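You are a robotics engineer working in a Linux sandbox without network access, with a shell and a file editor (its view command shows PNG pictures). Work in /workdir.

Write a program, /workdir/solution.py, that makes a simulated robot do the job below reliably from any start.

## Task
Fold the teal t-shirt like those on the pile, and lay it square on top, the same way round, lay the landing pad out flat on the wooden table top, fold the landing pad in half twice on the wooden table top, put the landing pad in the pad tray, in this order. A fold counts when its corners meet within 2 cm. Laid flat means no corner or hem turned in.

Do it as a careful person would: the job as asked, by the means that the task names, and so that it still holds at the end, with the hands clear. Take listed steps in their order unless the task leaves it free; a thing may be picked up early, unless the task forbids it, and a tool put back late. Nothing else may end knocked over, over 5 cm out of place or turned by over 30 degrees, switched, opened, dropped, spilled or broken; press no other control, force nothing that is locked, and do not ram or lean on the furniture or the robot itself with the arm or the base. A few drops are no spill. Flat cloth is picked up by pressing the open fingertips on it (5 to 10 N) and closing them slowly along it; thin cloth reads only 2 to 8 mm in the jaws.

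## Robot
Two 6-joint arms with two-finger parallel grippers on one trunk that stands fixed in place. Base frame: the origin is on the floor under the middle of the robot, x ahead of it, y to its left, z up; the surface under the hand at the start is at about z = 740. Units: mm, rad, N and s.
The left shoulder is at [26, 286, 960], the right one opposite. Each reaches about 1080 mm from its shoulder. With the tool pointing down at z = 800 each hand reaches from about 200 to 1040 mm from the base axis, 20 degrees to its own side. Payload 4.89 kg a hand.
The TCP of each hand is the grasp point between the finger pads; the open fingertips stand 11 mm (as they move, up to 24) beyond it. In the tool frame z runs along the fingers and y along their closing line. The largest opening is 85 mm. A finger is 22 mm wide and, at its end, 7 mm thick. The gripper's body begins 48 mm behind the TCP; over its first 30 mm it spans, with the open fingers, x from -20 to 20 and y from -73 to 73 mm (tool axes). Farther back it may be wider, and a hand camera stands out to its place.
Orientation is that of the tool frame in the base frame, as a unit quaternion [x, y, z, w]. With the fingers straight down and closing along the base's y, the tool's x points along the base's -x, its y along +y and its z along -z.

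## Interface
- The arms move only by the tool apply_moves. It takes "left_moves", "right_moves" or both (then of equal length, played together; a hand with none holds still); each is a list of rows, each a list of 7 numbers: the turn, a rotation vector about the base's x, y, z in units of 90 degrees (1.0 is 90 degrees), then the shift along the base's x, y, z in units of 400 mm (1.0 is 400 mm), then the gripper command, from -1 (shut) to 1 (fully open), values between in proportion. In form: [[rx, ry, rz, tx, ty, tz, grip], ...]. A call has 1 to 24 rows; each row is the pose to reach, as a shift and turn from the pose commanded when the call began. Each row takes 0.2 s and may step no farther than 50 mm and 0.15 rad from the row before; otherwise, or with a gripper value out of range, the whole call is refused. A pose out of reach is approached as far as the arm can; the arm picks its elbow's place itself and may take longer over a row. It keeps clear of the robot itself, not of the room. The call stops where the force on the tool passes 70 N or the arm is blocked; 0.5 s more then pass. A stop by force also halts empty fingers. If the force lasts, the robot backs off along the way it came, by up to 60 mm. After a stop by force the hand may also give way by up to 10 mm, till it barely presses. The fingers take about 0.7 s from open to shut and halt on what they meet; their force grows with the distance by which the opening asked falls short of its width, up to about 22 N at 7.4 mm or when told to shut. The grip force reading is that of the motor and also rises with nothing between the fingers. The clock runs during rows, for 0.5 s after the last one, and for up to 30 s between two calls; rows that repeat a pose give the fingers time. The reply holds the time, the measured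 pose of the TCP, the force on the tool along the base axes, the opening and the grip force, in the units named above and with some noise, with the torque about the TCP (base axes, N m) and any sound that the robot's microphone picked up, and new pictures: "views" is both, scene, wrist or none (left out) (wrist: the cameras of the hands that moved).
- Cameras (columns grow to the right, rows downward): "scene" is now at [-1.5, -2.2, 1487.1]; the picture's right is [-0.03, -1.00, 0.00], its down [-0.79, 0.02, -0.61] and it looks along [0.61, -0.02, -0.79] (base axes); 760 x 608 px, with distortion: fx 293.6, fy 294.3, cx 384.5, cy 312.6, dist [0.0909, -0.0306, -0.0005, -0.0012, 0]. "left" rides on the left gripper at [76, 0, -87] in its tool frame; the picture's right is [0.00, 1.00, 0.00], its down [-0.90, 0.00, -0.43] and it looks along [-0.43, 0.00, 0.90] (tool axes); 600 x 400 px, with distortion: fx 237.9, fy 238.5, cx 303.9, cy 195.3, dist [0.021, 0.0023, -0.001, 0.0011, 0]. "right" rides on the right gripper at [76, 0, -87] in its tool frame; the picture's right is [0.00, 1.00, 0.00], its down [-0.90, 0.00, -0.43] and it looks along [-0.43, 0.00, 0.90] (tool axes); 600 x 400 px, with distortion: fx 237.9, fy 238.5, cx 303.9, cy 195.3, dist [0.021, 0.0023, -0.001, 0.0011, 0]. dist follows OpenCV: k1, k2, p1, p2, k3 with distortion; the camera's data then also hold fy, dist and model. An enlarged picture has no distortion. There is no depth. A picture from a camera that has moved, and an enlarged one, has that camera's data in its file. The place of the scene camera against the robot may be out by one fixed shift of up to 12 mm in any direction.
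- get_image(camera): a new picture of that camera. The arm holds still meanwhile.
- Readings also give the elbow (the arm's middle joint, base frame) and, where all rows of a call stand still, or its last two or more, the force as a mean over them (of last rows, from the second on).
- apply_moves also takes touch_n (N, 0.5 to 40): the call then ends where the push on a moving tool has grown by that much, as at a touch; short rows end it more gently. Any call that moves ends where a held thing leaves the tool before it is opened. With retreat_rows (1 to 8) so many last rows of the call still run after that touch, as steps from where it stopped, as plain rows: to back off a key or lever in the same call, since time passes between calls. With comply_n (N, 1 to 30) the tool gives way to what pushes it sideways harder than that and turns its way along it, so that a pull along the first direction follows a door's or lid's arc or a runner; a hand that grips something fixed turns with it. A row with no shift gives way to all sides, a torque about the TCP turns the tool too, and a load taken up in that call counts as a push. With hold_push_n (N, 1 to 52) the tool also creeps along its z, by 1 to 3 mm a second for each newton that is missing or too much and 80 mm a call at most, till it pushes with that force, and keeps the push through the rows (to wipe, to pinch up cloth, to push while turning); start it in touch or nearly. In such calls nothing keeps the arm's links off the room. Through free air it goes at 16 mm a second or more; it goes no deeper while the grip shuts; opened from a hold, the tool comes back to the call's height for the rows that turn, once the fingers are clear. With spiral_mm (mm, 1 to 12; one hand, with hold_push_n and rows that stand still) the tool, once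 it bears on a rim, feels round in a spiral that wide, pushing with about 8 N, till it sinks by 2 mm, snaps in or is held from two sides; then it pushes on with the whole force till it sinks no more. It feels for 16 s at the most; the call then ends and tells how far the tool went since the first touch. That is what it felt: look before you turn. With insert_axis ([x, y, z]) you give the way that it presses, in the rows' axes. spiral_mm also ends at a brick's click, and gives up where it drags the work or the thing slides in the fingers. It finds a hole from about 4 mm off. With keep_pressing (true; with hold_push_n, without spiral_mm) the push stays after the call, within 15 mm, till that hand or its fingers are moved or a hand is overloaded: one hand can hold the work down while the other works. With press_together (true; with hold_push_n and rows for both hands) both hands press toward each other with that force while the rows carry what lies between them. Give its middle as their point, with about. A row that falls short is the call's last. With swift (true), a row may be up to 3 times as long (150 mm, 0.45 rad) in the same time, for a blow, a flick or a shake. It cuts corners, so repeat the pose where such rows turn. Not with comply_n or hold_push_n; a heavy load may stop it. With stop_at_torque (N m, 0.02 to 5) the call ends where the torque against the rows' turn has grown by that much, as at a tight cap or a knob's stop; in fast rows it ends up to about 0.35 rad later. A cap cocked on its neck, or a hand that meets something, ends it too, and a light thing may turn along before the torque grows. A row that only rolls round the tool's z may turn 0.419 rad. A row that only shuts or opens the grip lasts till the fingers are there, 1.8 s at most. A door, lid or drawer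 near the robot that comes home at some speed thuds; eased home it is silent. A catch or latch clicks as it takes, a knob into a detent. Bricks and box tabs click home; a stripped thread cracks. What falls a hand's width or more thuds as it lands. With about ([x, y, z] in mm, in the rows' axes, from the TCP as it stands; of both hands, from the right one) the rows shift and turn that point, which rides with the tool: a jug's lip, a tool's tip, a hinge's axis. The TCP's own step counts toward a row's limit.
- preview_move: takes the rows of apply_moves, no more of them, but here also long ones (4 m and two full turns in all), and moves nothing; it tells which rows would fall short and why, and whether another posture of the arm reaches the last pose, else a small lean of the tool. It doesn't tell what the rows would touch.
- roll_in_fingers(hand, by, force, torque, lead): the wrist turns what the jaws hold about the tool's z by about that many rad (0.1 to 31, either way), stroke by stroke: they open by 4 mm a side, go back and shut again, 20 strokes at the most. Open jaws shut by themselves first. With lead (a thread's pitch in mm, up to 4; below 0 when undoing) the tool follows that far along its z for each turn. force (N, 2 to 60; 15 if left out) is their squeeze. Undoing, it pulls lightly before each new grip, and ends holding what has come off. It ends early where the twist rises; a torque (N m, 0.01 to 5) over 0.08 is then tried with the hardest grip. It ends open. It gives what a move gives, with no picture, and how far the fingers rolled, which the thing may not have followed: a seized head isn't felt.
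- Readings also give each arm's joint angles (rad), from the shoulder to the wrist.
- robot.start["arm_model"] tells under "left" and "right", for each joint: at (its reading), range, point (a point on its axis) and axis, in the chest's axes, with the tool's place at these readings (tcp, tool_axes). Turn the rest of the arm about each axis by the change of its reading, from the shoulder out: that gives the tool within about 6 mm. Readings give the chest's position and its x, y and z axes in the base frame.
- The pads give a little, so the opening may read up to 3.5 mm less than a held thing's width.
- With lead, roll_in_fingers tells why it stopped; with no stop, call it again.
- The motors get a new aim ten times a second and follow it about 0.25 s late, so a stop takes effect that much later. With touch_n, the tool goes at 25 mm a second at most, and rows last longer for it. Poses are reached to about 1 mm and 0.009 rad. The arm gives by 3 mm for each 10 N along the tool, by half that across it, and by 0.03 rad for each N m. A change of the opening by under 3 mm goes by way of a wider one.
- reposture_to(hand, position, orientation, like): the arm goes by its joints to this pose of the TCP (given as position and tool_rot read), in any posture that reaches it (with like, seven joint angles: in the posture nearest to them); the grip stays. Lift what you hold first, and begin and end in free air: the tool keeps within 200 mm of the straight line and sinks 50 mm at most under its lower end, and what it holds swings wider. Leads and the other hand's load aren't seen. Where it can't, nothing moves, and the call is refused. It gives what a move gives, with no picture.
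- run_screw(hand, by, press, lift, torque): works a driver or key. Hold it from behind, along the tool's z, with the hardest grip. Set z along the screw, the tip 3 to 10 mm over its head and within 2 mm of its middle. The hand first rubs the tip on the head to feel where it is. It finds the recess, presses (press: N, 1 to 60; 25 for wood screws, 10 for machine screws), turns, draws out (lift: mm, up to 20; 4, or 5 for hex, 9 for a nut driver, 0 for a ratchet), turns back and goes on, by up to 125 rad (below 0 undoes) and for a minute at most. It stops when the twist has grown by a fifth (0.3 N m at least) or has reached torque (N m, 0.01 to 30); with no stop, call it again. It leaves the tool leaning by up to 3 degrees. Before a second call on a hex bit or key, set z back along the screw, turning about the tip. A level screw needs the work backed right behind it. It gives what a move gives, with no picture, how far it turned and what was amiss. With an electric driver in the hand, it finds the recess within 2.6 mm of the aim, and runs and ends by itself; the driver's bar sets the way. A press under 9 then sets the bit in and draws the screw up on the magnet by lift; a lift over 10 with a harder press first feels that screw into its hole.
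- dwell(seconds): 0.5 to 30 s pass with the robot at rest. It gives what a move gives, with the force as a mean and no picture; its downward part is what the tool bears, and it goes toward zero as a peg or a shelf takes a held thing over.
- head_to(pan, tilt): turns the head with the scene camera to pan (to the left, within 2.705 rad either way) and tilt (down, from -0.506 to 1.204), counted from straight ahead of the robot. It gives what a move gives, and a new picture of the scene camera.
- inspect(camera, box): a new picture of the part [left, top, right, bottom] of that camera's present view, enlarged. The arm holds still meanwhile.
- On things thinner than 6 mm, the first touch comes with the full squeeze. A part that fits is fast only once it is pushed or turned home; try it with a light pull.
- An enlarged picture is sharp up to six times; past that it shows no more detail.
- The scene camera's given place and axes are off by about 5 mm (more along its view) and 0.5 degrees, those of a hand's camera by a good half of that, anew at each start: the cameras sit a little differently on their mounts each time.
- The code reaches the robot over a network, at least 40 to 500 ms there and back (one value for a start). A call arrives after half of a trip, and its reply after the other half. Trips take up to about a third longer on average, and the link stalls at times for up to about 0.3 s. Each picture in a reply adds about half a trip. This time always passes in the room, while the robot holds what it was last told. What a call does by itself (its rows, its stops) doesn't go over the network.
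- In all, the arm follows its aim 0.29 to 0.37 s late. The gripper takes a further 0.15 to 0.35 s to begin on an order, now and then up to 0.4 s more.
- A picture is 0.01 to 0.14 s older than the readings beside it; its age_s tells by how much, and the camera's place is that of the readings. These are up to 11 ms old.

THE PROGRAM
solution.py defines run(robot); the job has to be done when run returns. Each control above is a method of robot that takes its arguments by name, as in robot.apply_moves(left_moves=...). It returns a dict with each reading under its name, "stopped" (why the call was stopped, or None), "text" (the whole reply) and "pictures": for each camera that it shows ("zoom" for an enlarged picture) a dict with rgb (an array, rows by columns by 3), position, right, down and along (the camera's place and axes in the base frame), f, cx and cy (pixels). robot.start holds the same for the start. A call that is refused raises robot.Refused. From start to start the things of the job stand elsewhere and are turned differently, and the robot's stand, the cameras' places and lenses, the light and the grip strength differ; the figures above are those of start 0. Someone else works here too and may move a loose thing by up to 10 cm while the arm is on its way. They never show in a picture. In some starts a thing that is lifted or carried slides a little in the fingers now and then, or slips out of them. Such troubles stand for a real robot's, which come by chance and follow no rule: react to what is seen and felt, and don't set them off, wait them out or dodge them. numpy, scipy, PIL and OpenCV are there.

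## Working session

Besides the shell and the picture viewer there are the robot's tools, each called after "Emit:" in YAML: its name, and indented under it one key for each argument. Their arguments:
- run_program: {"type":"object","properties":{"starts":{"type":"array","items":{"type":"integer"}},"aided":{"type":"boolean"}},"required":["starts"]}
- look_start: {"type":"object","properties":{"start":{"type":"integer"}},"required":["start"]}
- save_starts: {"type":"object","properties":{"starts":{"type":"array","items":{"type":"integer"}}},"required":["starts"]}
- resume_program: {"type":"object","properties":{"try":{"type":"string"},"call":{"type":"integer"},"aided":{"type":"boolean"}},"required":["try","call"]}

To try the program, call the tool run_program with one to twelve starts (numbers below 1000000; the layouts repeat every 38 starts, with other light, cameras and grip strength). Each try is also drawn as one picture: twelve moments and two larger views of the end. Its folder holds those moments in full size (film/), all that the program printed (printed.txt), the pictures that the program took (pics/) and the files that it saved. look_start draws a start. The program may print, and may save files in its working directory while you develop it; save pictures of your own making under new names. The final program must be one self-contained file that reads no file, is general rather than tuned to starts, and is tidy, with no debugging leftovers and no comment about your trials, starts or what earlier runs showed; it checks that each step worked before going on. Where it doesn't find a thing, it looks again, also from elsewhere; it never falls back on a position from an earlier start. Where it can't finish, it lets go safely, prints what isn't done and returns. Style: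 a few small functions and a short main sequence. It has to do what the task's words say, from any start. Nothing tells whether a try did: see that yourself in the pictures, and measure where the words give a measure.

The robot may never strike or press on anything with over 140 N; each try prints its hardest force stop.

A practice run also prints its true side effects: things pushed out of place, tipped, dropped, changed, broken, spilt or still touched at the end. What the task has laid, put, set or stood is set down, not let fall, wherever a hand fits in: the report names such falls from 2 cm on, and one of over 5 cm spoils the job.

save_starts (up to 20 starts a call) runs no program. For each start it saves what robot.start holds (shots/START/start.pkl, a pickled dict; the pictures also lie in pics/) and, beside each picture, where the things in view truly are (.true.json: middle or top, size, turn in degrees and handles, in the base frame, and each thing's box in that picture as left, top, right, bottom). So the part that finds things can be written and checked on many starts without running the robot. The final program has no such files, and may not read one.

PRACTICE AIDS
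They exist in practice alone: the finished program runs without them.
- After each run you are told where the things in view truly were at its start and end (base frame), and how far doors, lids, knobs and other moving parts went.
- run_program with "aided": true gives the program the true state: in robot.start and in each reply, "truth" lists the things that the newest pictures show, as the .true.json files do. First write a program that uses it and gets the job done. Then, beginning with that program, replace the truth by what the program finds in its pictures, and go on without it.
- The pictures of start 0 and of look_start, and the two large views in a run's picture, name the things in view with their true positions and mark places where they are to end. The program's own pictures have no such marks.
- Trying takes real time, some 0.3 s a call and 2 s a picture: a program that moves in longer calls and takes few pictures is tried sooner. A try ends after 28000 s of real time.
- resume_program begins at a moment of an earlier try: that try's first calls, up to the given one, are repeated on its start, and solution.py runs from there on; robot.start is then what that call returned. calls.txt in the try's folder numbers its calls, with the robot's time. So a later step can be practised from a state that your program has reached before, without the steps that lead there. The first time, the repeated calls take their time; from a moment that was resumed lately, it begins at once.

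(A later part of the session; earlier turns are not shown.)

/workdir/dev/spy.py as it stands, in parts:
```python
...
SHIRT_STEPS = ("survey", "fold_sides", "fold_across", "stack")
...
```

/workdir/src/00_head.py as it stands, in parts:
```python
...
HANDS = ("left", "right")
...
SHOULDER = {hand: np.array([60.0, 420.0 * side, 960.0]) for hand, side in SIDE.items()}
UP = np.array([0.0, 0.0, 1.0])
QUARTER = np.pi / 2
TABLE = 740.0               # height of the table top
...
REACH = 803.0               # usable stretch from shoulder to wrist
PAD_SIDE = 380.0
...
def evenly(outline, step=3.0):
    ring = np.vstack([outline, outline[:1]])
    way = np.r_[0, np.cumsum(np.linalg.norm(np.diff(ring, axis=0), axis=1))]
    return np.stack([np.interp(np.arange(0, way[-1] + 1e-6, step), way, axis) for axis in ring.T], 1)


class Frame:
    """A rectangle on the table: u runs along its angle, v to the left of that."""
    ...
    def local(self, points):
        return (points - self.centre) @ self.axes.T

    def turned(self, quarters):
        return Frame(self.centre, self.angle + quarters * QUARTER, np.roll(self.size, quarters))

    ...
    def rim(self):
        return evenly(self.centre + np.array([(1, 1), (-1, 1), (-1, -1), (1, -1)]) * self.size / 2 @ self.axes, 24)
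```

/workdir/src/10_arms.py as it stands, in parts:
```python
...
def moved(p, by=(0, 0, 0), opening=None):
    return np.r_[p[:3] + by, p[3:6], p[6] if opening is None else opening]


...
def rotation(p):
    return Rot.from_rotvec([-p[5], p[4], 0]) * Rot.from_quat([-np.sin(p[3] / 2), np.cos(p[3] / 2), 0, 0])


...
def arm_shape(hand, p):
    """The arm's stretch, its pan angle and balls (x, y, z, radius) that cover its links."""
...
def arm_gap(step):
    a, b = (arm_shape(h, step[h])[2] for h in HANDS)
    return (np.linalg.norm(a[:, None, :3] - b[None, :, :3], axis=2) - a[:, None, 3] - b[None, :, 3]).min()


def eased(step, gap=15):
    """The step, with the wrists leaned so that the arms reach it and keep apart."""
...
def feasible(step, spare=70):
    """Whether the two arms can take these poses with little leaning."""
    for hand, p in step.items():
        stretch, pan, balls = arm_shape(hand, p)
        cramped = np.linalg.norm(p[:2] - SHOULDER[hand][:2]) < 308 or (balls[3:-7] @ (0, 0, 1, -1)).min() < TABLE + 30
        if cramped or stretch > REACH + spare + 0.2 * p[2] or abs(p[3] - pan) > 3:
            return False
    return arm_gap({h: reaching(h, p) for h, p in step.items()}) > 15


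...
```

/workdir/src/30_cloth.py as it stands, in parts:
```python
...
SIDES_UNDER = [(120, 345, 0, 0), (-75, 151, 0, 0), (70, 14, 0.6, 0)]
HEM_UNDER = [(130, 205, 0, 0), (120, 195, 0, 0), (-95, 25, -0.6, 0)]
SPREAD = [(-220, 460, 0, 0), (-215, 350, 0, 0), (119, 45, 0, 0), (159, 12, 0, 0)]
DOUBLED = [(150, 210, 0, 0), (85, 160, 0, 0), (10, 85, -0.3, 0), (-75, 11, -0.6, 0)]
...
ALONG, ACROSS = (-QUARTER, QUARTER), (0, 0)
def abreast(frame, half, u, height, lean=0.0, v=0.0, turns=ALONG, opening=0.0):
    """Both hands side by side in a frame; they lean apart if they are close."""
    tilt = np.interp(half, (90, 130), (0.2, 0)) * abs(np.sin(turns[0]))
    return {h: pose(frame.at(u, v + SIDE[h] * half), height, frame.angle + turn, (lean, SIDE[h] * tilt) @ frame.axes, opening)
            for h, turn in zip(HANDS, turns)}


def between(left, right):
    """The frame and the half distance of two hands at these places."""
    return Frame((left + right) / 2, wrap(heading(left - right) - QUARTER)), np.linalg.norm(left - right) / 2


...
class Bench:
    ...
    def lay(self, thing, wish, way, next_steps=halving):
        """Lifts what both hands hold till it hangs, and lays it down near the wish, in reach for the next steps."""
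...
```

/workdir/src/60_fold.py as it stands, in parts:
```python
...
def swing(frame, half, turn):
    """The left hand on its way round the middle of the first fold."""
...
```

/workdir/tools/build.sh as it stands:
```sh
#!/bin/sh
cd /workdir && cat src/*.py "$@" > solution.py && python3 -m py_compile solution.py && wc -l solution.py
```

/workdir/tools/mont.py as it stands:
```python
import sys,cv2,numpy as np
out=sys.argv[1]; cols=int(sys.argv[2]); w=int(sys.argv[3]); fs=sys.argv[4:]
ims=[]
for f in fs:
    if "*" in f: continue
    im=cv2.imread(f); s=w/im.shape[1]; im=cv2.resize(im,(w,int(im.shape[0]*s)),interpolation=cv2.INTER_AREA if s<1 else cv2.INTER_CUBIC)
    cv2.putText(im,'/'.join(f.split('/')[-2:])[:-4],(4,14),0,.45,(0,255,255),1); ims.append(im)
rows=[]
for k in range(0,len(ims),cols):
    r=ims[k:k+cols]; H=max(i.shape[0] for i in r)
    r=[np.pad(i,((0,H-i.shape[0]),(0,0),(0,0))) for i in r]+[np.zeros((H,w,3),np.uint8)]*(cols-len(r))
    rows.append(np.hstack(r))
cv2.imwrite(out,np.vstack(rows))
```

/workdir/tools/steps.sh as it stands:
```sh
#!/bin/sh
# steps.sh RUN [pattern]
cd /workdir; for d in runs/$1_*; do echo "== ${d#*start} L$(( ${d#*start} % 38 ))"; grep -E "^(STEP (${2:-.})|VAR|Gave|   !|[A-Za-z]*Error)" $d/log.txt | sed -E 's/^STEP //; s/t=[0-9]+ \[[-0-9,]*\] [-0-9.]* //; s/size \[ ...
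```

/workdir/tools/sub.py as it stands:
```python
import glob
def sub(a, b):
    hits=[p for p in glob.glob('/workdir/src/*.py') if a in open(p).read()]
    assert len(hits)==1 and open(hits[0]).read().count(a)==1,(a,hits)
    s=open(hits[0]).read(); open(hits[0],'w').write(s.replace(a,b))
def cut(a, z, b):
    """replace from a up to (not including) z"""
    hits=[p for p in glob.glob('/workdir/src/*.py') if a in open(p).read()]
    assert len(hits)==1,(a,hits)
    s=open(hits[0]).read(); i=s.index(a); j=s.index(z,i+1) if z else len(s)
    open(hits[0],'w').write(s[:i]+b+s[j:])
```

```bash
cd /workdir; d=runs/054_start724; cut -c1-170 $d/log.txt | sed -n 1,45p; python3 tools/mont.py my/m.png 4 400 runs/054_start72[2-9]/02_*.png; ls old; grep -n "def fold_sides" -A22 runs/016_start*/solution.py | head -30 | cut -d- -f3- 
```

```text
BEGIN survey #0
       #2 t=4 w=4 l [730,203,854] F[0,0,0] o0.0 g19 r [729,-406,851] F[0,1,0] o0.3 g19
       #5 t=7 w=9 l [480,131,850] F[0,0,-1] o0.0 g20 r [527,-332,854] F[-1,0,1] o0.3 g19
       #8 t=10 w=17 l [486,-82,852] F[-1,0,0] o0.0 g20 r [754,-244,850] F[1,0,-1] o0.3 g20
       #11 t=16 w=27 l [560,579,1061] F[0,0,-1] o0.0 g20 r [558,-682,1065] F[0,-1,0] o0.3 g19
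       #19 t=20 w=40 l [560,579,1061] F[0,0,0] o0.0 g20 r [546,-650,1054] F[-1,0,0] o85.0 g0
       #21 t=22 w=43 l [560,579,1061] F[0,1,0] o0.0 g20 r [479,-557,1054] F[0,1,1] o85.0 g0
STEP survey t=22 [445,-556] 0.03 size [205,175]  ok
BEGIN fold_sides #22
       #23 t=25 w=47 l [563,582,1065] F[0,-1,0] o0.0 g19 r [561,-676,1066] F[0,0,0] o0.1 g19
       #26 t=32 w=55 l [290,-70,831] F[0,0,1] o48.2 g0 r [691,-79,832] F[0,0,0] o48.4 g0
       #28 t=34 w=60 l [290,-65,766] F[0,0,-1] o48.2 g0 r [691,-76,764] F[0,0,1] o48.4 g0
   hold #29 t=38 w=98 l [290,-66,767] F[1,1,7] o3.8 g24 r [692,-76,766] F[0,-1,6] o3.5 g24
       #30 t=39 w=113 l [290,-66,767] F[2,0,7] o3.8 g24 r [692,-75,766] F[2,0,6] o3.5 g24
       #31 t=41 w=132 l [288,-68,824] F[1,1,0] o3.8 g23 r [691,-75,822] F[0,0,0] o3.5 g23
       #32 t=42 w=146 l [286,-68,824] F[1,-1,-1] o3.8 g24 r [694,-77,825] F[-1,0,-1] o3.5 g24
       #33 t=44 w=160 l [285,-68,824] F[3,1,1] o3.8 g24 r [697,-76,824] F[-2,-1,0] o3.5 g24
       #34 t=49 w=203 l [440,6,1106] F[2,-2,-1] o3.8 g23 r [756,-262,1106] F[-2,1,-1] o3.5 g24
       #35 t=55 w=251 l [416,-26,775] F[1,0,1] o3.8 g24 r [732,-289,777] F[-2,1,0] o3.5 g24
       #36 t=56 w=265 l [416,-27,775] F[0,0,-1] o26.2 g0 r [732,-290,776] F[0,0,1] o26.7 g0
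       #37 t=58 w=274 l [432,-8,808] F[0,0,0] o26.2 g0 r [747,-274,810] F[0,-1,0] o26.7 g0
       #38 t=63 w=281 l [560,578,1064] F[0,1,1] o0.2 g20 r [557,-678,1066] F[0,0,0] o0.0 g20
STEP fold_sides t=63 [529,-216] -0.69 size [429,166]  ok
BEGIN fold_across #40
       #43 t=70 w=293 l [569,-165,837] F[0,0,0] o48.5 g0 r [487,-268,832] F[0,-1,0] o48.7 g0
       #45 t=72 w=301 l [571,-165,769] F[0,0,1] o48.9 g0 r [488,-266,767] F[0,1,1] o48.7 g0
   hold #46 t=75 w=342 l [572,-166,770] F[1,0,8] o7.2 g15 r [490,-266,769] F[-1,-3,10] o5.6 g15
       #47 t=77 w=368 l [572,-165,770] F[1,-2,7] o6.9 g14 r [489,-266,769] F[2,0,6] o5.6 g15
       #48 t=78 w=392 l [569,-165,820] F[-1,-1,0] o6.1 g12 r [484,-267,822] F[1,-1,0] o5.6 g15
       #49 t=82 w=434 l [564,-116,969] F[0,0,0] o6.0 g12 r [568,-250,968] F[0,0,0] o4.9 g14
   ! call 50 right hand out of reach, approached as far as the arm can: row 13 (row 13: the arm would meet the robot's body; short by 14.0 mm and 0.035 rad)
       #50 t=86 w=500 l [385,-119,829] F[-1,-1,0] o5.2 g24 r [398,-253,836] F[0,1,0] o5.0 g24
STEP fold_across t=86 [529,-216] -0.69 size [429,166]  FAIL an arm was held up
fold_across: an arm was held up
       #51 t=88 w=577 l [569,-165,833] F[0,-1,0] o4.7 g24 r [490,-267,840] F[0,0,-1] o4.5 g24
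   ! call 52 stopped in row 4 (right hand): the force on the tool changed by as much as was asked; the commanded pose now lies on the row's line, as far along as the tool
       #52 t=92 w=654 l [571,-166,784] F[0,-1,2] o4.7 g24 r [489,-266,783] F[0,0,4] o4.5 g24
       #53 t=94 w=681 l [571,-166,784] F[0,-1,0] o50.5 g0 r [489,-266,782] F[1,0,1] o49.6 g0
       #54 t=95 w=695 l [576,-160,822] F[0,0,0] o50.5 g0 r [483,-271,821] F[1,0,0] o49.6 g0
BEGIN fold_across #54
       #55 t=100 w=708 l [559,580,1063] F[0,0,0] o0.0 g20 r [561,-680,1066] F[-2,0,0] o0.0 g19
       #58 t=106 w=717 l [540,-96,838] F[0,-1,1] o48.8 g0 r [491,-268,839] F[0,1,0] o48.4 g0
       #60 t=108 w=731 l [539,-94,769] F[0,0,2] o48.8 g0 r [488,-265,771] F[0,0,10] o49.3 g2
   hold #61 t=112 w=809 l [539,-95,770] F[0,0,9] o9.9 g23 r [487,-265,774] F[-1,-1,6] o7.2 g15
       #62 t=113 w=834 l [539,-95,771] F[2,0,6] o9.9 g23 r [488,-265,774] F[-2,-1,6] o7.2 g15
60_fold_midline.py
src1
src_e10
runs/016_start76/solution.py:557:def fold_sides(bench, pile):
    """Lifts the shirt by its left fold line and lays it down with both sides underneath."""
    outline = bench.find("t-shirt", 3)
    shirt = Frame.fitted(outline, pile.angle)
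    hem = -shirt.size[0] / 2
    line = shirt.edges(outline, hem + 100).mean() + 0.45 * pile.size[1]
    shoulder, hem = shirt.turned(-1).edges(outline, -line)
    bench.take("t-shirt", shirt.at(hem + 16, line), shirt.at(shoulder - 18, line), 4, (-QUARTER, -QUARTER))
    wish = Frame(shirt.at(30, -40), 0.87, (pile.size[1], shoulder - hem))
    laid = bench.lay("t-shirt", [wish], SIDES_UNDER)
    bench.arms.let_go(26)
    strip = Frame.fitted(bench.find("t-shirt", 10, laid.centre), laid.angle - QUARTER)
    require(abs(strip.size[1] - pile.size[1]) < 45 and strip.size[0] > 1.7 * pile.size[0], "the shirt's sides are not folded")
    return strip


def fold_across(bench, strip, pile):
    """Lifts the strip by its middle and lays it beside the pile, the hem under the neck."""
    strip = Frame.fitted(bench.find("t-shirt", 10, strip.centre), strip.angle)
    wish = Frame(pile.at(0, 340), pile.angle, pile.size)
    laid = bench.halve("t-shirt", strip, [wish], HEM_UNDER, (20, 20), height=8, slack=0)
    pack = Frame.fitted(bench.find("t-shirt", 16, laid.centre), laid.angle)
    require(np.abs(pack.size - pile.size).max() < 45, "the shirt is not folded across")

runs/016_start78/solution.py:557:def fold_sides(bench, pile):
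    """Lifts the shirt by its left fold line and lays it down with both sides underneath."""
    outline = bench.find("t-shirt", 3)
    shirt = Frame.fitted(outline, pile.angle)
    hem = -shirt.size[0] / 2
    line = shirt.edges(outline, hem + 100).mean() + 0.45 * pile.size[1]
```

View /workdir/my/m.png

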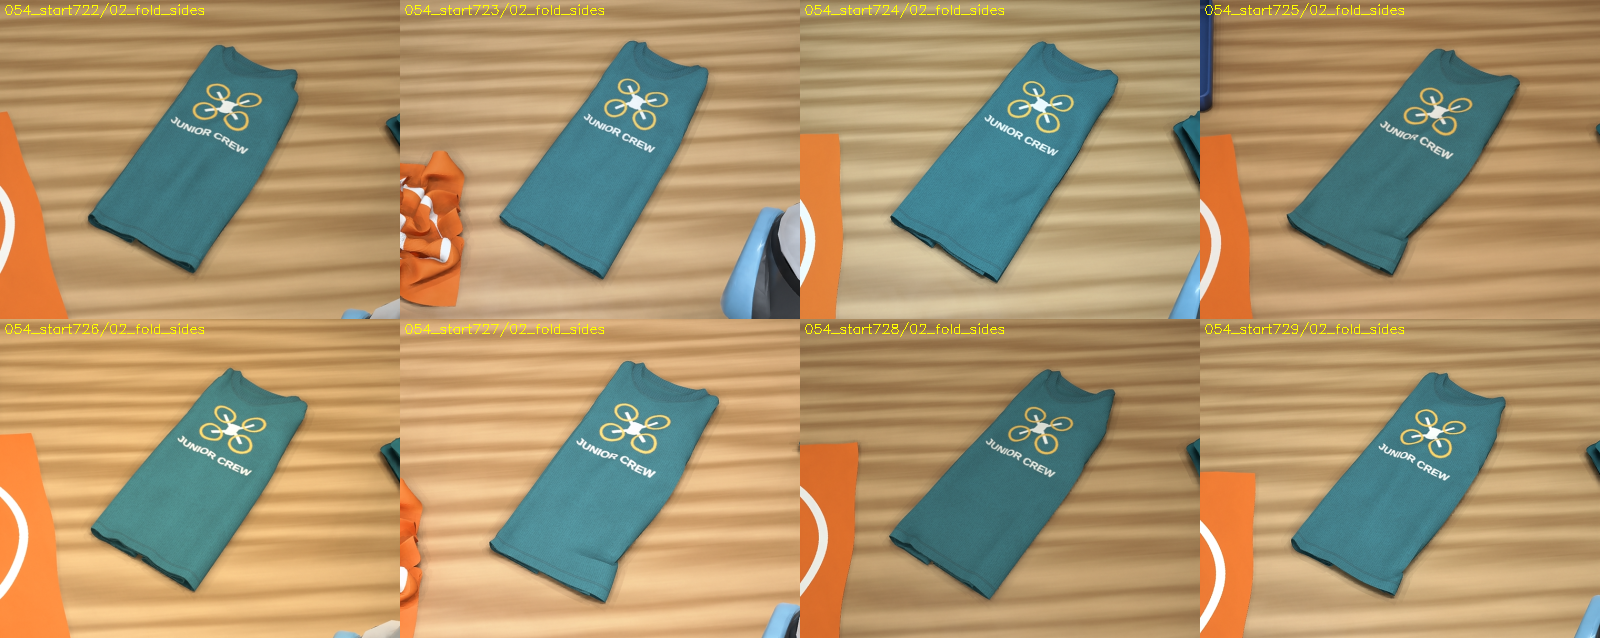

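```bash
cd /workdir; f=runs/016_start76/solution.py; grep -n -E "^HEM_UNDER|^SIDES_UNDER" $f; for n in feasible halving abreast; do sed -n "/^def $n/,/^$/p" $f; done; for n in room lay halve; do sed -n "/    def $n/,/^$/p" $f; done; grep -h -m1 -A1 '   !' runs/054_*/log.txt | cut -c1-170; for d in runs/016_*; do grep -B7 "STEP fold_across" $d/log.txt | grep -m1 '#' | cut -c1-120; done
```

```text
417:SIDES_UNDER = [(120, 345, 0), (-75, 151, 0), (70, 14, 0.6)]
418:HEM_UNDER = [(130, 205, 0), (120, 195, 0), (-95, 25, -0.6)]
def feasible(step, spare=70):
    """Whether the two arms can take these poses with little leaning."""
    for hand, p in step.items():
        stretch, pan, _ = arm_shape(hand, p)
        if not 180 < stretch < REACH + spare or abs(p[3] - pan) > 3:
            return False
    return arm_gap({h: reaching(h, p) for h, p in step.items()}) > 15

def abreast(frame, half, u, height, lean=0.0, turns=ALONG, opening=0.0):
    """Both hands side by side in a frame, leaning apart if they are close."""
    splay = np.interp(half, (90, 130), (0.2, 0)) * abs(np.sin(turns[0]))
    return {h: pose(frame.at(u, SIDE[h] * half), height, frame.angle + turn, (lean, SIDE[h] * splay) @ frame.axes, opening)
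            for h, turn in zip(HANDS, turns)}

    def room(self, thing, wishes, steps):
        """The frame nearest to one of the wishes that is free for a thing and lets the arms run steps(frame)."""
        others = [hull(o) for name, o in self.seen.items() if name != thing]
        shifts = itertools.product(range(-300, 301, 30), range(-510, 511, 30), range(-300, 301, 75))
        for (x, y, turn), wish in itertools.product(sorted(shifts, key=np.linalg.norm), wishes):
            frame = Frame(wish.centre + (x, y), wish.angle + turn / 500, wish.size)
            if (all(depth(self.table, p) > 25 and all(depth(o, p) < -35 for o in others) for p in frame.rim())
                    and all(map(feasible, steps(frame)))):
                return frame
        raise Failed(f"there is no room for the {thing}")

    def lay(self, thing, wishes, way):
        """Lifts what both hands hold till it hangs, and lays it down near one of the wishes."""
        here, half = between(*(self.arms.at(h)[:2] for h in HANDS))
        half -= max(self.arms.tension() - 4, 0) / 1.5
        turns = [self.arms.at(h)[3] - here.angle for h in HANDS]

    def halve(self, thing, frame, wishes, way, insets=(17, 17), u=0, **grip):
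        """Folds the cloth that fills the frame across its middle."""
        left, right = frame.edges(self.seen[thing], u) - np.multiply(insets, (1, -1))
        self.take(thing, frame.at(u, left), frame.at(u, right), **grip)
        laid = self.lay(thing, wishes, way)
        self.arms.let_go(26)
        return laid

   ! call 50 right hand out of reach, approached as far as the arm can: row 17 (row 17: the arm would meet the robot's body; short by 7.0 mm and 0.017 rad)
       #50 t=90 w=571 l [455,-299,786] F[0,0,0] o3.7 g26 r [465,-435,789] F[1,1,0] o4.3 g26
--
   ! call 51 right hand out of reach, approached as far as the arm can: row 13 (row 13: the arm would meet the robot's body; short by 17.0 mm and 0.035 rad)
       #51 t=89 w=547 l [430,-268,830] F[0,-1,-1] o6.3 g30 r [427,-403,839] F[0,2,-1] o6.3 g21
--
   ! call 50 right hand out of reach, approached as far as the arm can: row 13 (row 13: the arm would meet the robot's body; short by 14.0 mm and 0.035 rad)
       #50 t=86 w=500 l [385,-119,829] F[-1,-1,0] o5.2 g24 r [398,-253,836] F[0,1,0] o5.0 g24
--
   ! call 50 right hand out of reach, approached as far as the arm can: row 16 (row 16: the arm would meet the robot's body; short by 7.0 mm and 0.017 rad)
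       #50 t=92 w=571 l [436,-153,796] F[1,-1,0] o6.2 g20 r [444,-288,800] F[0,0,-1] o4.2 g45
--
   ! call 50 right hand out of reach, approached as far as the arm can: row 17 (row 17: the arm would meet the robot's body; short by 11.0 mm and 0.017 rad)
       #50 t=87 w=528 l [447,-298,784] F[0,-1,-1] o3.3 g25 r [462,-438,790] F[-1,1,0] o4.8 g25
--
   ! call 50 right hand out of reach, approached as far as the arm can: row 15 (row 15: the arm would meet the robot's body; short by 19.0 mm and 0.035 rad)
       #50 t=82 w=505 l [426,-223,807] F[1,0,0] o5.1 g25 r [448,-357,817] F[-1,0,1] o4.7 g27
--
   ! call 50 right hand out of reach, approached as far as the arm can: row 15 (row 15: the arm would meet the robot's body; short by 16.0 mm and 0.035 rad)
       #50 t=99 w=703 l [397,-100,807] F[-1,-2,0] o4.0 g36 r [414,-241,815] F[0,2,0] o6.0 g19
--
   ! call 50 right hand out of reach, approached as far as the arm can: row 14 (row 14: the arm would meet the robot's body; short by 16.0 mm and 0.035 rad)
       #50 t=83 w=527 l [420,-197,818] F[0,-1,0] o6.3 g11 r [435,-332,827] F[0,1,-1] o5.0 g31
--
   ! call 50 right hand out of reach, approached as far as the arm can: row 14 (row 14: the arm would meet the robot's body; short by 12.0 mm and 0.017 rad)
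       #50 t=84 w=502 l [427,-220,817] F[0,-1,0] o6.0 g17 r [440,-357,825] F[0,0,-1] o4.3 g34
--
   ! call 50 right hand out of reach, approached as far as the arm can: row 14 (row 14: the arm would meet the robot's body; short by 16.0 mm and 0.035 rad)
       #50 t=94 w=521 l [417,-206,818] F[1,-1,0] o6.5 g9 r [435,-334,828] F[0,0,-1] o5.2 g17
--
   ! call 52 right hand out of reach, approached as far as the arm can: row 1 (row 1: the arm would meet the robot's body; short by 8.0 mm and 0.0 rad)
       #52 t=90 w=549 l [416,-100,794] F[0,0,0] o26.2 g0 r [424,-243,789] F[-1,1,0] o26.1 g0
--
   ! call 50 right hand out of reach, approached as far as the arm can: row 15 (row 15: the arm would meet the robot's body; short by 4.0 mm and 0.0 rad)
       #50 t=89 w=518 l [453,-249,806] F[-1,-1,0] o6.1 g24 r [457,-383,809] F[-1,1,-1] o4.3 g43
```

```bash
cd /workdir; cat tools/plan.py; cat tools/lib.py | head -30; tools/steps.sh 016 'fold_sides|fold_across|stack' | cut -c1-200 | head -60
```

```text
exec(open('/workdir/tools/lib.py').read())
L=pickle.load(open('/workdir/my/layouts.pkl','rb'))
class FA:
    def __init__(s): s.p={}; s.bad=0
    def at(s,h): return s.p[h]
    def tension(s): return 3
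    def go(s,*steps,pace=0):
        for st in steps:
            if len(st)==2 and s.p:
                for t in (.25,.5,.75,1):
                    if arm_gap(eased({h:s.p[h]+(st[h]-s.p[h])*t for h in HANDS}))<14: s.bad+=1
            s.p=dict(st)
    def let_go(s,*a): pass
class B(Bench):
    def __init__(s): s.arms=FA(); s.seen={}
    def take(s,thing,left,right,height=0,turns=ALONG,**k):
        s.arms.p=abreast(*between(left,right),0,0,0,turns); s.arms.bad=0 if feasible(s.arms.p) else 100
for k,th in L.items():
    t0=time.time(); b=B(); T=np.array(th['wooden table top']['top'][:2]); t=th['pad tray']
    tray=Frame(t.get('top',t.get('centre'))[:2],np.radians(t['yaw']),(290,290)); pile=Frame(T+(-160,-405),0,(229,189))
    C=np.array(th['landing pad']['own_corners'])[:,:2]
    b.table=Frame(T,0,(730,1580)).rim(); b.seen={'tray':tray.rim(),'pile':Frame(pile.centre,0,(250,215)).rim(),'pad':evenly(C)}
    out=[]
    def rep(f): out.append('%s %.2f%s'%((f.centre-T).astype(int),f.angle,' BAD%d'%b.arms.bad if b.arms.bad else '')); return f
    try:
        b.take('t-shirt',T+(-314,95),T+(84,95),4,(-QUARTER,-QUARTER)); f=rep(b.lay('t-shirt',[Frame(T+(-80,-40),.87,(189,432))],SIDES_UNDER))
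        b.seen['t-shirt']=evenly(f.rim()); rep(b.halve('t-shirt',f.turned(-1),[Frame(pile.at(0,340),0,pile.size)],HEM_UNDER,(20,20))); del b.seen['t-shirt']
        b.pinched=[]; g=corner_grips(b,b.seen['pad']); fr,h=between(*g); b.take('pad',fr.at(0,138),fr.at(0,-138),turns=ACROSS)
        f=rep(b.lay('pad',[Frame((560,-30),0,(400,400))],SPREAD)); f.size[:]=380; b.seen['pad']=evenly(f.rim())
        f=rep(b.halve('pad',f,[Frame((540,-30),float(sys.argv[1]),(190,380))],DOUBLED)); b.seen['pad']=evenly(f.rim())
        tr=Frame.fitted(evenly(tray.rim()),QUARTER/2)
        f=rep(b.halve('pad',f.lengthwise(),[Frame(q.at(-320),q.angle,(190,190)) for q in map(tr.turned,(-1,0,1))],DOUBLED,(9,17)))
        tr=Frame.fitted(evenly(tray.rim()),heading(tray.centre-f.at(-200))); out.append('tray %.2f %s'%(tr.angle,tr.local(f.centre).astype(int)))
    except Failed as e: out.append(str(e))
    print(k,T.astype(int),' | '.join(out),'%.1fs'%(time.time()-t0))
import glob,pickle,json,sys,time
for _f in sorted(glob.glob('/workdir/src/*.py')): exec(open(_f).read())
np.set_printoptions(suppress=True,precision=1,linewidth=200)
def loadcam(png):
    c=json.load(open(png[:-4]+'.json')); c={k:(np.array(v) if isinstance(v,list) else v) for k,v in c.items()}
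    c['rgb']=cv2.imread(png)[:,:,::-1]; return c

def loadview(pkl):
    z=pickle.load(open(pkl,'rb')); hand=z['position'][2]<1400
    return View(corrected(z,z['error']*(not hand))), z['truth']
== 76 L0
VAR skew/drift 0 35 drag/lift 50 12 TR 0
Gave up the pad does not lie flat
== 78 L2
   ! call 27 stopped in row 3 (right hand): the force on the tool passed its limit at 78 N
Gave up an arm was held up
== 79 L3
   ! call 27 stopped in row 3 (right hand): the force on the tool passed its limit at 86 N
Gave up an arm was held up
== 80 L4
VAR skew/drift -9 0 drag/lift 50 12 TR 3
Gave up missed ridge
== 82 L6
   ! call 27 stopped in row 3 (right hand): the force on the tool passed its limit at 99 N
Gave up an arm was held up
== 83 L7
   ! call 27 stopped in row 3 (right hand): the force on the tool passed its limit at 95 N
Gave up an arm was held up
== 84 L8
VAR skew/drift 0 35 drag/lift 50 12 TR 2
   ! call 52 stopped in row 1 (right hand): the force on the tool passed its limit at 70 N
Gave up the pad does not lie flat
== 85 L9
   ! call 27 stopped in row 3 (right hand): the force on the tool passed its limit at 81 N
Gave up an arm was held up
== 86 L10
   ! call 27 stopped in row 3 (right hand): the force on the tool passed its limit at 95 N
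Gave up an arm was held up
== 88 L12
   ! call 27 stopped in row 3 (right hand): the force on the tool passed its limit at 98 N
Gave up an arm was held up
== 89 L13
   ! call 27 stopped in row 3 (right hand): the force on the tool passed its limit at 70 N
Gave up an arm was held up
== 98 L22
Gave up an arm was held up
```

```bash
cd /workdir; tools/steps.sh 015 'fold_across|stack' | cut -c1-200 | head -70; grep -n -A8 "^def feasible" runs/015_start76/solution.py; grep -n -A12 "^def fold_across" runs/015_start76/solution.py; grep -n "^HEM_UNDER" runs/015_start76/solution.py
```

```text
== 38 L0
VAR 79 240 1 REL 0
fold_across size [230,201] corners [[90,53],[73,-44],[49,16],[69,-47]] neck [111,-20] top 36 open 0.29
stack size [199,190] corners [[89,66],[75,-45],[34,18],[65,-54]] neck [102,-30] top 85 open 0.27 pile [1,-3]
== 39 L1
VAR 79 205 1 REL 1
fold_across size [221,189] corners [[87,47],[66,-30],[55,-6],[47,-62]] neck [104,1] top 37 open 0.27
stack size [203,169] corners [[79,15],[73,68],[42,31],[44,56]] neck [105,80] top 129 open 0.14 pile [-211,-399] FAIL something has been moved
   ! call 72 stopped in row 5 (right hand): the force on the tool changed by as much as was asked
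stack size [198,130] corners [[48,69],[72,89],[37,66],[46,104]] neck [105,43] top 120 open 0.21 pile [-248,-421] FAIL something has been moved
   ! call 90 stopped in row 5 (right hand): the force on the tool changed by as much as was asked
Gave up, as something has been moved. Not done: lay it on the pile, lay out and fold the landing pad, put it in the tray.
== 40 L2
VAR 79 205 0 REL 2
fold_across size [221,189] corners [[100,37],[91,-37],[61,31],[37,-64]] neck [111,11] top 36 open 0.27
stack size [206,190] corners [[97,41],[90,-32],[57,28],[37,-68]] neck [108,-3] top 88 open 0.27 pile [3,-4]
   ! call 99 stopped in row 7 (right hand): the force on the tool passed its limit at 70 N
Gave up, as something has been moved. Not done: lay out and fold the landing pad, put it in the tray.
== 41 L3
VAR 79 240 0 REL 3
fold_across size [238,187] corners [[68,35],[61,-40],[52,23],[65,-46]] neck [111,0] top 41 open 0.27
stack size [210,189] corners [[67,31],[64,-47],[46,24],[68,-51]] neck [104,-11] top 88 open 0.27 pile [2,-7]
== 45 L7
VAR 72 205 1 REL 0
fold_across size [220,217] corners [[91,22],[68,-74],[63,16],[95,-4]] neck [104,-12] top 44 open 0.29
stack size [206,213] corners [[85,54],[35,-25],[51,2],[97,27]] neck [92,-29] top 99 open 0.29 pile [-2,-16]
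Gave up, as a pinch missed the pad. Not done: lay out and fold the landing pad, put it in the tray.
== 47 L9
VAR 72 205 0 REL 1
fold_across size [229,192] corners [[97,35],[82,-42],[55,23],[35,-25]] neck [105,13] top 43 open 0.26
stack size [204,192] corners [[97,31],[83,-40],[52,15],[32,-43]] neck [101,-2] top 85 open 0.26 pile [-1,-9]
   ! call 84 stopped in row 1 (left hand): the force on the tool changed by as much as was asked
Gave up, as a pinch missed the pad. Not done: lay out and fold the landing pad, put it in the tray.
== 52 L14
VAR 79 240 1 REL 2
fold_across size [232,183] corners [[94,47],[75,-38],[39,7],[28,-55]] neck [104,-2] top 42 open 0.27
stack size [201,206] corners [[93,98],[77,-40],[35,0],[32,-75]] neck [104,-29] top 90 open 0.28 pile [9,-13]
   ! call 96 stopped in row 3 (left hand): the held thing left the tool
Gave up, as the pad does not lie flat. Not done: lay out and fold the landing pad, put it in the tray.
== 60 L22
VAR 79 205 1 REL 3
fold_across size [230,246] corners [[105,86],[58,-82],[41,-32],[105,36]] neck [103,-37] top 39 open 0.32
stack size [211,239] corners [[93,120],[70,-86],[44,-27],[105,73]] neck [110,-34] top 85 open 0.32 pile [16,-1]
== 65 L27
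VAR 79 205 0 REL 0
fold_across size [230,191] corners [[96,40],[78,-44],[44,13],[33,-59]] neck [105,-4] top 39 open 0.27
stack size [201,184] corners [[96,50],[84,-42],[34,18],[32,-68]] neck [100,-14] top 85 open 0.26 pile [-2,-12]
Gave up, as the pad does not lie flat. Not done: lay out and fold the landing pad, put it in the tray.
== 69 L31
VAR 79 240 0 REL 1
fold_across size [220,184] corners [[92,43],[80,-16],[42,-7],[39,-63]] neck [109,7] top 38 open 0.26
stack size [197,182] corners [[96,63],[77,-15],[37,-9],[45,-73]] neck [106,-8] top 88 open 0.26 pile [7,-11]
Gave up, as a pinch missed the pad. Not done: lay out and fold the landing pad, put it in the tray.
== 70 L32
VAR 72 205 1 REL 2
   ! call 53 right hand out of reach, approached as far as the arm can: row 1 (row 1: the arm would meet the robot's body; short by 26.0 mm and 0.0 rad)
fold_across size [431,165] corners [[-2,-2],[42,-62],[-4,-48],[29,-83]] neck [24,5] top 38 open 0.28 FAIL an arm was held up
   ! call 54 right hand out of reach, approached as far as the arm can: row 1 (row 1: the arm would meet the robot's body; short by 30.0 mm and 0.0 rad)
fold_across size [431,165] corners [[-2,-2],[42,-62],[-4,-48],[29,-83]] neck [24,5] top 38 open 0.28 FAIL an arm was held up
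Gave up, as an arm was held up. Not done: fold the t-shirt, lay it on the pile, lay out and fold the landing pad, put it in the tray.
== 75 L37
VAR 72 205 0 REL 3
fold_across size [220,198] corners [[75,24],[84,-37],[45,40],[39,-42]] neck [107,-19] top 40 open 0.27
stack size [208,191] corners [[72,28],[80,-34],[39,42],[37,-44]] neck [97,-26] top 84 open 0.27 pile [-2,2]
Gave up, as the pad does not lie flat. Not done: lay out and fold the landing pad, put it in the tray.grep: runs/015_start76/solution.py: No such file or directory
grep: runs/015_start76/solution.py: No such file or directory
grep: runs/015_start76/solution.py: No such file or directory
```

```bash
cd /workdir; python3 - <<'E'
import sys; sys.path.insert(0,'tools')
from sub import *
sub("if cramped or stretch > REACH + spare + 0.2 * p[2] or","if cramped or not 180 < stretch < REACH + spare + 0.2 * p[2] or")
E
cat > tools/plan.py <<'E'
exec(open('/workdir/tools/lib.py').read())
L=pickle.load(open('/workdir/my/layouts.pkl','rb'))
class FA:
    def __init__(s): s.p={}; s.bad=0; s.low=999
    def at(s,h): return s.p[h]
    def tension(s): return 3
    def go(s,*steps,pace=0):
        for st in steps:
            if len(st)==2 and s.p:
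                for t in (.25,.5,.75,1):
                    e=eased({h:s.p[h]+(st[h]-s.p[h])*t for h in HANDS})
                    if arm_gap(e)<14: s.bad+=1
                    s.low=min([s.low]+[arm_shape(h,e[h])[0] for h in e])
            s.p=dict(st)
        s.back=min(arm_shape(h,moved(p,-rotation(p).apply(40*UP)))[0] for h,p in s.p.items())
    def let_go(s,*a): pass
class B(Bench):
    def __init__(s): s.arms=FA(); s.seen={}
    def take(s,thing,left,right,height=0,turns=ALONG,**k):
        s.arms.p=abreast(*between(left,right),0,0,turns=turns); s.arms.bad=0 if feasible(s.arms.p) else 100; s.arms.low=999
for k,th in L.items():
    t0=time.time(); b=B(); T=np.array(th['wooden table top']['top'][:2]); t=th['pad tray']
    tray=Frame(t.get('top',t.get('centre'))[:2],np.radians(t['yaw']),(290,290)); pile=Frame(T+(-160,-405),0,(204,175))
    C=np.array(th['landing pad']['own_corners'])[:,:2]
    b.table=Frame(T,0,(730,1580)).rim(); b.seen={'tray':tray.rim(),'pile':Frame(pile.centre,0,(229,189)).rim(),'pad':evenly(C)}
    out=[]
    def rep(f): out.append('%s %.2f s%d/%d%s'%((f.centre-T).astype(int),f.angle,b.arms.low,b.arms.back,' BAD%d'%b.arms.bad if b.arms.bad else '')); return f
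    try:
        b.take('t-shirt',T+(-314,79),T+(84,79),4,(-QUARTER,-QUARTER)); f=rep(b.lay('t-shirt',Frame(T+(-80,-40),.87,(175,432)),SIDES_UNDER))
        s=f.turned(-1); b.take('t-shirt',s.at(0,68),s.at(0,-68)); f=rep(b.lay('t-shirt',Frame(pile.at(0,340),0,pile.size),HEM_UNDER)); out.append(str(pile.local(f.centre).astype(int)))
        b.pinched=[]; b.take('pad',np.array([650,100.]),np.array([650,-176.]),turns=ACROSS)
        f=rep(b.lay('pad',Frame((560,-30),0,(400,400)),SPREAD)); b.take('pad',f.at(0,173),f.at(0,-173),turns=(QUARTER,QUARTER))
        f=rep(b.lay("pad", Frame((560, 0), -0.5, (PAD_SIDE / 2, PAD_SIDE)), DOUBLED, lambda frame: [swing(frame, 175, turn) for turn in (1, 2, 3)]))
    except Failed as e: out.append(str(e))
    print(k,T.astype(int),' | '.join(out))
E
python3 tools/plan.py | sed 's/\[ */[/g; s/  */ /g'
```

```text
0 [705 -300] [-80 -40] 0.87 s597/615 | [-100 -65] 0.00 s184/160 | [60 340] | [-115 210] 0.00 s453/610 | [-145 300] -0.50 s313/286
1 [555 -250] [-80 -40] 0.87 s449/465 | [50 -65] 0.00 s181/154 | [210 340] | [5 220] 0.00 s456/600 | [5 220] -0.50 s291/289
2 [605 -150] [-80 -40] 0.87 s439/447 | [-70 25] 0.00 s181/152 | [90 430] | [-45 30] -0.15 s419/546 | [-105 120] -0.50 s258/243
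3 [705 -150] [-80 -40] 0.87 s493/536 | [-130 -35] 0.00 s183/153 | [30 370] | [-115 0] 0.00 s436/596 | [-145 90] -0.50 s265/262
4 [705 -300] [-80 -40] 0.87 s597/615 | [-100 -65] 0.00 s184/160 | [60 340] | [-115 60] 0.00 s423/585 | [-145 270] -0.50 s291/289
5 [655 -250] [-80 -40] 0.87 s540/544 | [-40 -65] 0.00 s193/165 | [120 340] | [-95 130] 0.00 s424/573 | [-125 160] -0.50 s221/218
6 [655 -100] [-80 -40] 0.87 s424/470 | [-130 -5] 0.00 s187/159 | [30 400] | [-95 70] 0.00 s456/600 | [-95 100] -0.50 s313/286
7 [655 -200] [-80 -40] 0.87 s509/516 | [-70 -5] 0.00 s185/154 | [90 400] | [-95 170] 0.00 s456/600 | [-95 200] -0.50 s313/286
8 [605 -250] [-80 -40] 0.87 s496/504 | [-10 -65] 0.15 s191/169 | [150 340] | [-45 220] 0.00 s456/600 | [-45 250] -0.50 s313/286
9 [655 -200] [-80 -40] 0.87 s509/516 | [-70 -5] 0.00 s185/154 | [90 400] | [-95 170] 0.00 s456/600 | [-95 200] -0.50 s313/286
10 [705 -100] [-80 -40] 0.87 s453/516 | [-160 -35] 0.00 s183/153 | [0 370] | [-115 40] 0.00 s463/619 | [-145 100] -0.50 s313/286
11 [705 -250] [-80 -40] 0.87 s577/586 | [-100 -65] 0.00 s181/154 | [60 340] | [-115 190] 0.00 s463/619 | [-145 250] -0.50 s313/286
12 [755 -200] [-80 -40] 0.87 s553/604 | [-160 -35] 0.00 s184/154 | [0 370] | [-135 170] 0.00 s495/657 | [-165 200] -0.50 s334/315
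13 [755 -150] [-80 -40] 0.87 s523/582 | [-160 -65] 0.00 s191/161 | [0 340] | [-135 120] 0.00 s495/657 | [-165 150] -0.50 s334/315
14 [655 -100] [-80 -40] 0.87 s424/470 | [-130 -5] 0.00 s187/159 | [30 400] | [-95 70] 0.00 s456/600 | [-95 100] -0.50 s313/286
15 [605 -200] [-80 -40] 0.87 s469/474 | [-10 -35] 0.00 s184/154 | [150 370] | [-45 50] -0.15 s410/540 | [-105 170] -0.50 s258/243
16 [705 -200] [-80 -40] 0.87 s534/559 | [-100 -65] 0.00 s187/158 | [60 340] | [-115 170] 0.00 s475/628 | [-145 200] -0.50 s313/286
17 [705 -250] [-80 -40] 0.87 s577/586 | [-100 -65] 0.00 s181/154 | [60 340] | [-115 220] 0.00 s475/628 | [-145 250] -0.50 s313/286
18 [655 -200] [-80 -40] 0.87 s509/516 | [-70 -5] 0.00 s185/154 | [90 400] | [-95 80] -0.15 s419/546 | [-155 140] -0.50 s230/232
19 [655 -200] [-80 -40] 0.87 s509/516 | [-70 -5] 0.00 s185/154 | [90 400] | [-95 170] 0.00 s456/600 | [-95 200] -0.50 s313/286
20 [755 -150] [-80 -40] 0.87 s523/582 | [-160 -65] 0.00 s191/161 | [0 340] | [-135 30] 0.00 s465/632 | [-165 150] -0.50 s334/315
21 [605 -150] [-80 -40] 0.87 s439/447 | [-70 25] 0.00 s181/152 | [90 430] | [-45 120] 0.00 s456/600 | [-45 150] -0.50 s313/286
22 [755 -250] [-80 -40] 0.87 s584/628 | [-130 -65] 0.00 s204/177 | [30 340] | [-135 190] 0.00 s484/647 | [-165 250] -0.50 s334/315
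23 [605 -250] [-80 -40] 0.87 s496/504 | [-10 -65] 0.15 s191/169 | [150 340] | [-45 220] 0.00 s456/600 | [-75 250] -0.50 s284/256
24 [655 -200] [-80 -40] 0.87 s509/516 | [-70 -5] 0.00 s185/154 | [90 400] | [-95 170] 0.00 s456/600 | [-95 200] -0.50 s313/286
25 [655 -150] [-80 -40] 0.87 s466/491 | [-100 -5] 0.00 s180/150 | [60 400] | [-125 90] 0.00 s426/562 | [-95 150] -0.50 s313/286
26 [755 -150] [-80 -40] 0.87 s523/582 | [-160 -65] 0.00 s191/161 | [0 340] | [-135 120] 0.00 s495/657 | [-165 150] -0.50 s334/315
27 [655 -150] [-80 -40] 0.87 s466/491 | [-100 -5] 0.00 s180/150 | [60 400] | [-95 120] 0.00 s456/600 | [-95 150] -0.50 s313/286
28 [705 -200] [-80 -40] 0.87 s534/559 | [-100 -65] 0.00 s187/158 | [60 340] | [-115 80] 0.00 s444/603 | [-145 140] -0.50 s265/262
29 [605 -200] [-80 -40] 0.87 s469/474 | [-10 -35] 0.00 s184/154 | [150 370] | [-45 110] 0.00 s433/581 | [-75 140] -0.50 s247/246
30 [655 -300] [-80 -40] 0.87 s549/575 | [-70 -65] 0.15 s189/173 | [90 340] | [-35 60] -0.15 s432/592 | [-155 270] -0.50 s258/243
31 [655 -200] [-80 -40] 0.87 s509/516 | [-70 -5] 0.00 s185/154 | [90 400] | [-95 170] 0.00 s456/600 | [-95 200] -0.50 s313/286
32 [755 -150] [-80 -40] 0.87 s523/582 | [-160 -65] 0.00 s191/161 | [0 340] | [-135 120] 0.00 s495/657 | [-165 150] -0.50 s334/315
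33 [705 -100] [-80 -40] 0.87 s453/516 | [-160 -35] 0.00 s183/153 | [0 370] | [-115 70] 0.00 s475/628 | [-145 100] -0.50 s313/286
34 [705 -150] [-80 -40] 0.87 s493/536 | [-130 -35] 0.00 s183/153 | [30 370] | [-115 120] 0.00 s475/628 | [-145 150] -0.50 s313/286
35 [705 -150] [-80 -40] 0.87 s493/536 | [-130 -35] 0.00 s183/153 | [30 370] | [-115 120] 0.00 s475/628 | [-145 150] -0.50 s313/286
36 [755 -250] [-80 -40] 0.87 s584/628 | [-130 -65] 0.00 s204/177 | [30 340] | [-135 160] 0.00 s474/639 | [-165 220] -0.50 s309/306
37 [755 -300] [-80 -40] 0.87 s616/656 | [-160 -95] 0.00 s180/158 | [0 310] | [-135 120] 0.00 s452/621 | [-165 270] -0.50 s309/306
```

```bash
cd /workdir; python3 - <<'E'
import sys; sys.path.insert(0,'tools')
from sub import *
cut("        cramped = np.linalg.norm(p[:2] - SHOULDER","            return False",'''        cramped = np.linalg.norm(p[:2] - SHOULDER[hand][:2]) < 308 or stretch < 180 + 45 * np.linalg.norm(p[4:6])
        low = (balls[3:-7] @ (0, 0, 1, -1)).min() < TABLE + 30
        if cramped or low or stretch > REACH + spare + 0.2 * p[2] or abs(p[3] - pan) > 3:
''')
E
python3 tools/plan.py | sed 's/\[ */[/g; s/  */ /g' | cut -d'|' -f2,3,5 | head -13
cat > dev/x.py <<'E'

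BUDGET = 520
VAR = K % 2
HEM_UNDER = [[(130, 205, 0, 0), (120, 195, 0, 0), (-95, 25, -0.6, 0)], [(130, 205, 0, 0), (120, 195, 0, 0), (-95, 22, -0.35, 0)]][VAR]
_attempt = attempt
def attempt(tries, step, bench, *known):
    if step.__name__ == "survey": print("VAR", VAR)
    return _attempt(1 if step.__name__ in SHIRT_STEPS + ("fold_pad",) else min(tries, 3), step, bench, *known)
E
tools/build.sh dev/spy.py dev/x.py
```

```text
 [-70 -65] 0.00 s218/194 | [90 340] | [-145 300] -0.50 s313/286
 [50 -125] 0.15 s214/198 | [210 280] | [5 220] -0.50 s291/289
 [-10 -5] 0.00 s218/189 | [150 400] | [-105 120] -0.50 s258/243
 [-100 -35] 0.00 s214/184 | [60 370] | [-145 90] -0.50 s265/262
 [-70 -65] 0.00 s218/194 | [90 340] | [-145 270] -0.50 s291/289
 [-40 -65] 0.15 s213/191 | [120 340] | [-125 160] -0.50 s221/218
 [-100 -5] 0.00 s212/184 | [60 400] | [-95 100] -0.50 s313/286
 [-40 -5] 0.00 s216/186 | [120 400] | [-95 200] -0.50 s313/286
 [20 -125] 0.00 s209/185 | [180 280] | [-45 250] -0.50 s313/286
 [-40 -5] 0.00 s216/186 | [120 400] | [-95 200] -0.50 s313/286
 [-130 -35] 0.00 s211/181 | [30 370] | [-145 100] -0.50 s313/286
 [-70 -65] 0.00 s215/188 | [90 340] | [-145 250] -0.50 s313/286
 [-130 -65] 0.00 s210/181 | [30 340] | [-165 200] -0.50 s334/315
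1006 solution.py
```

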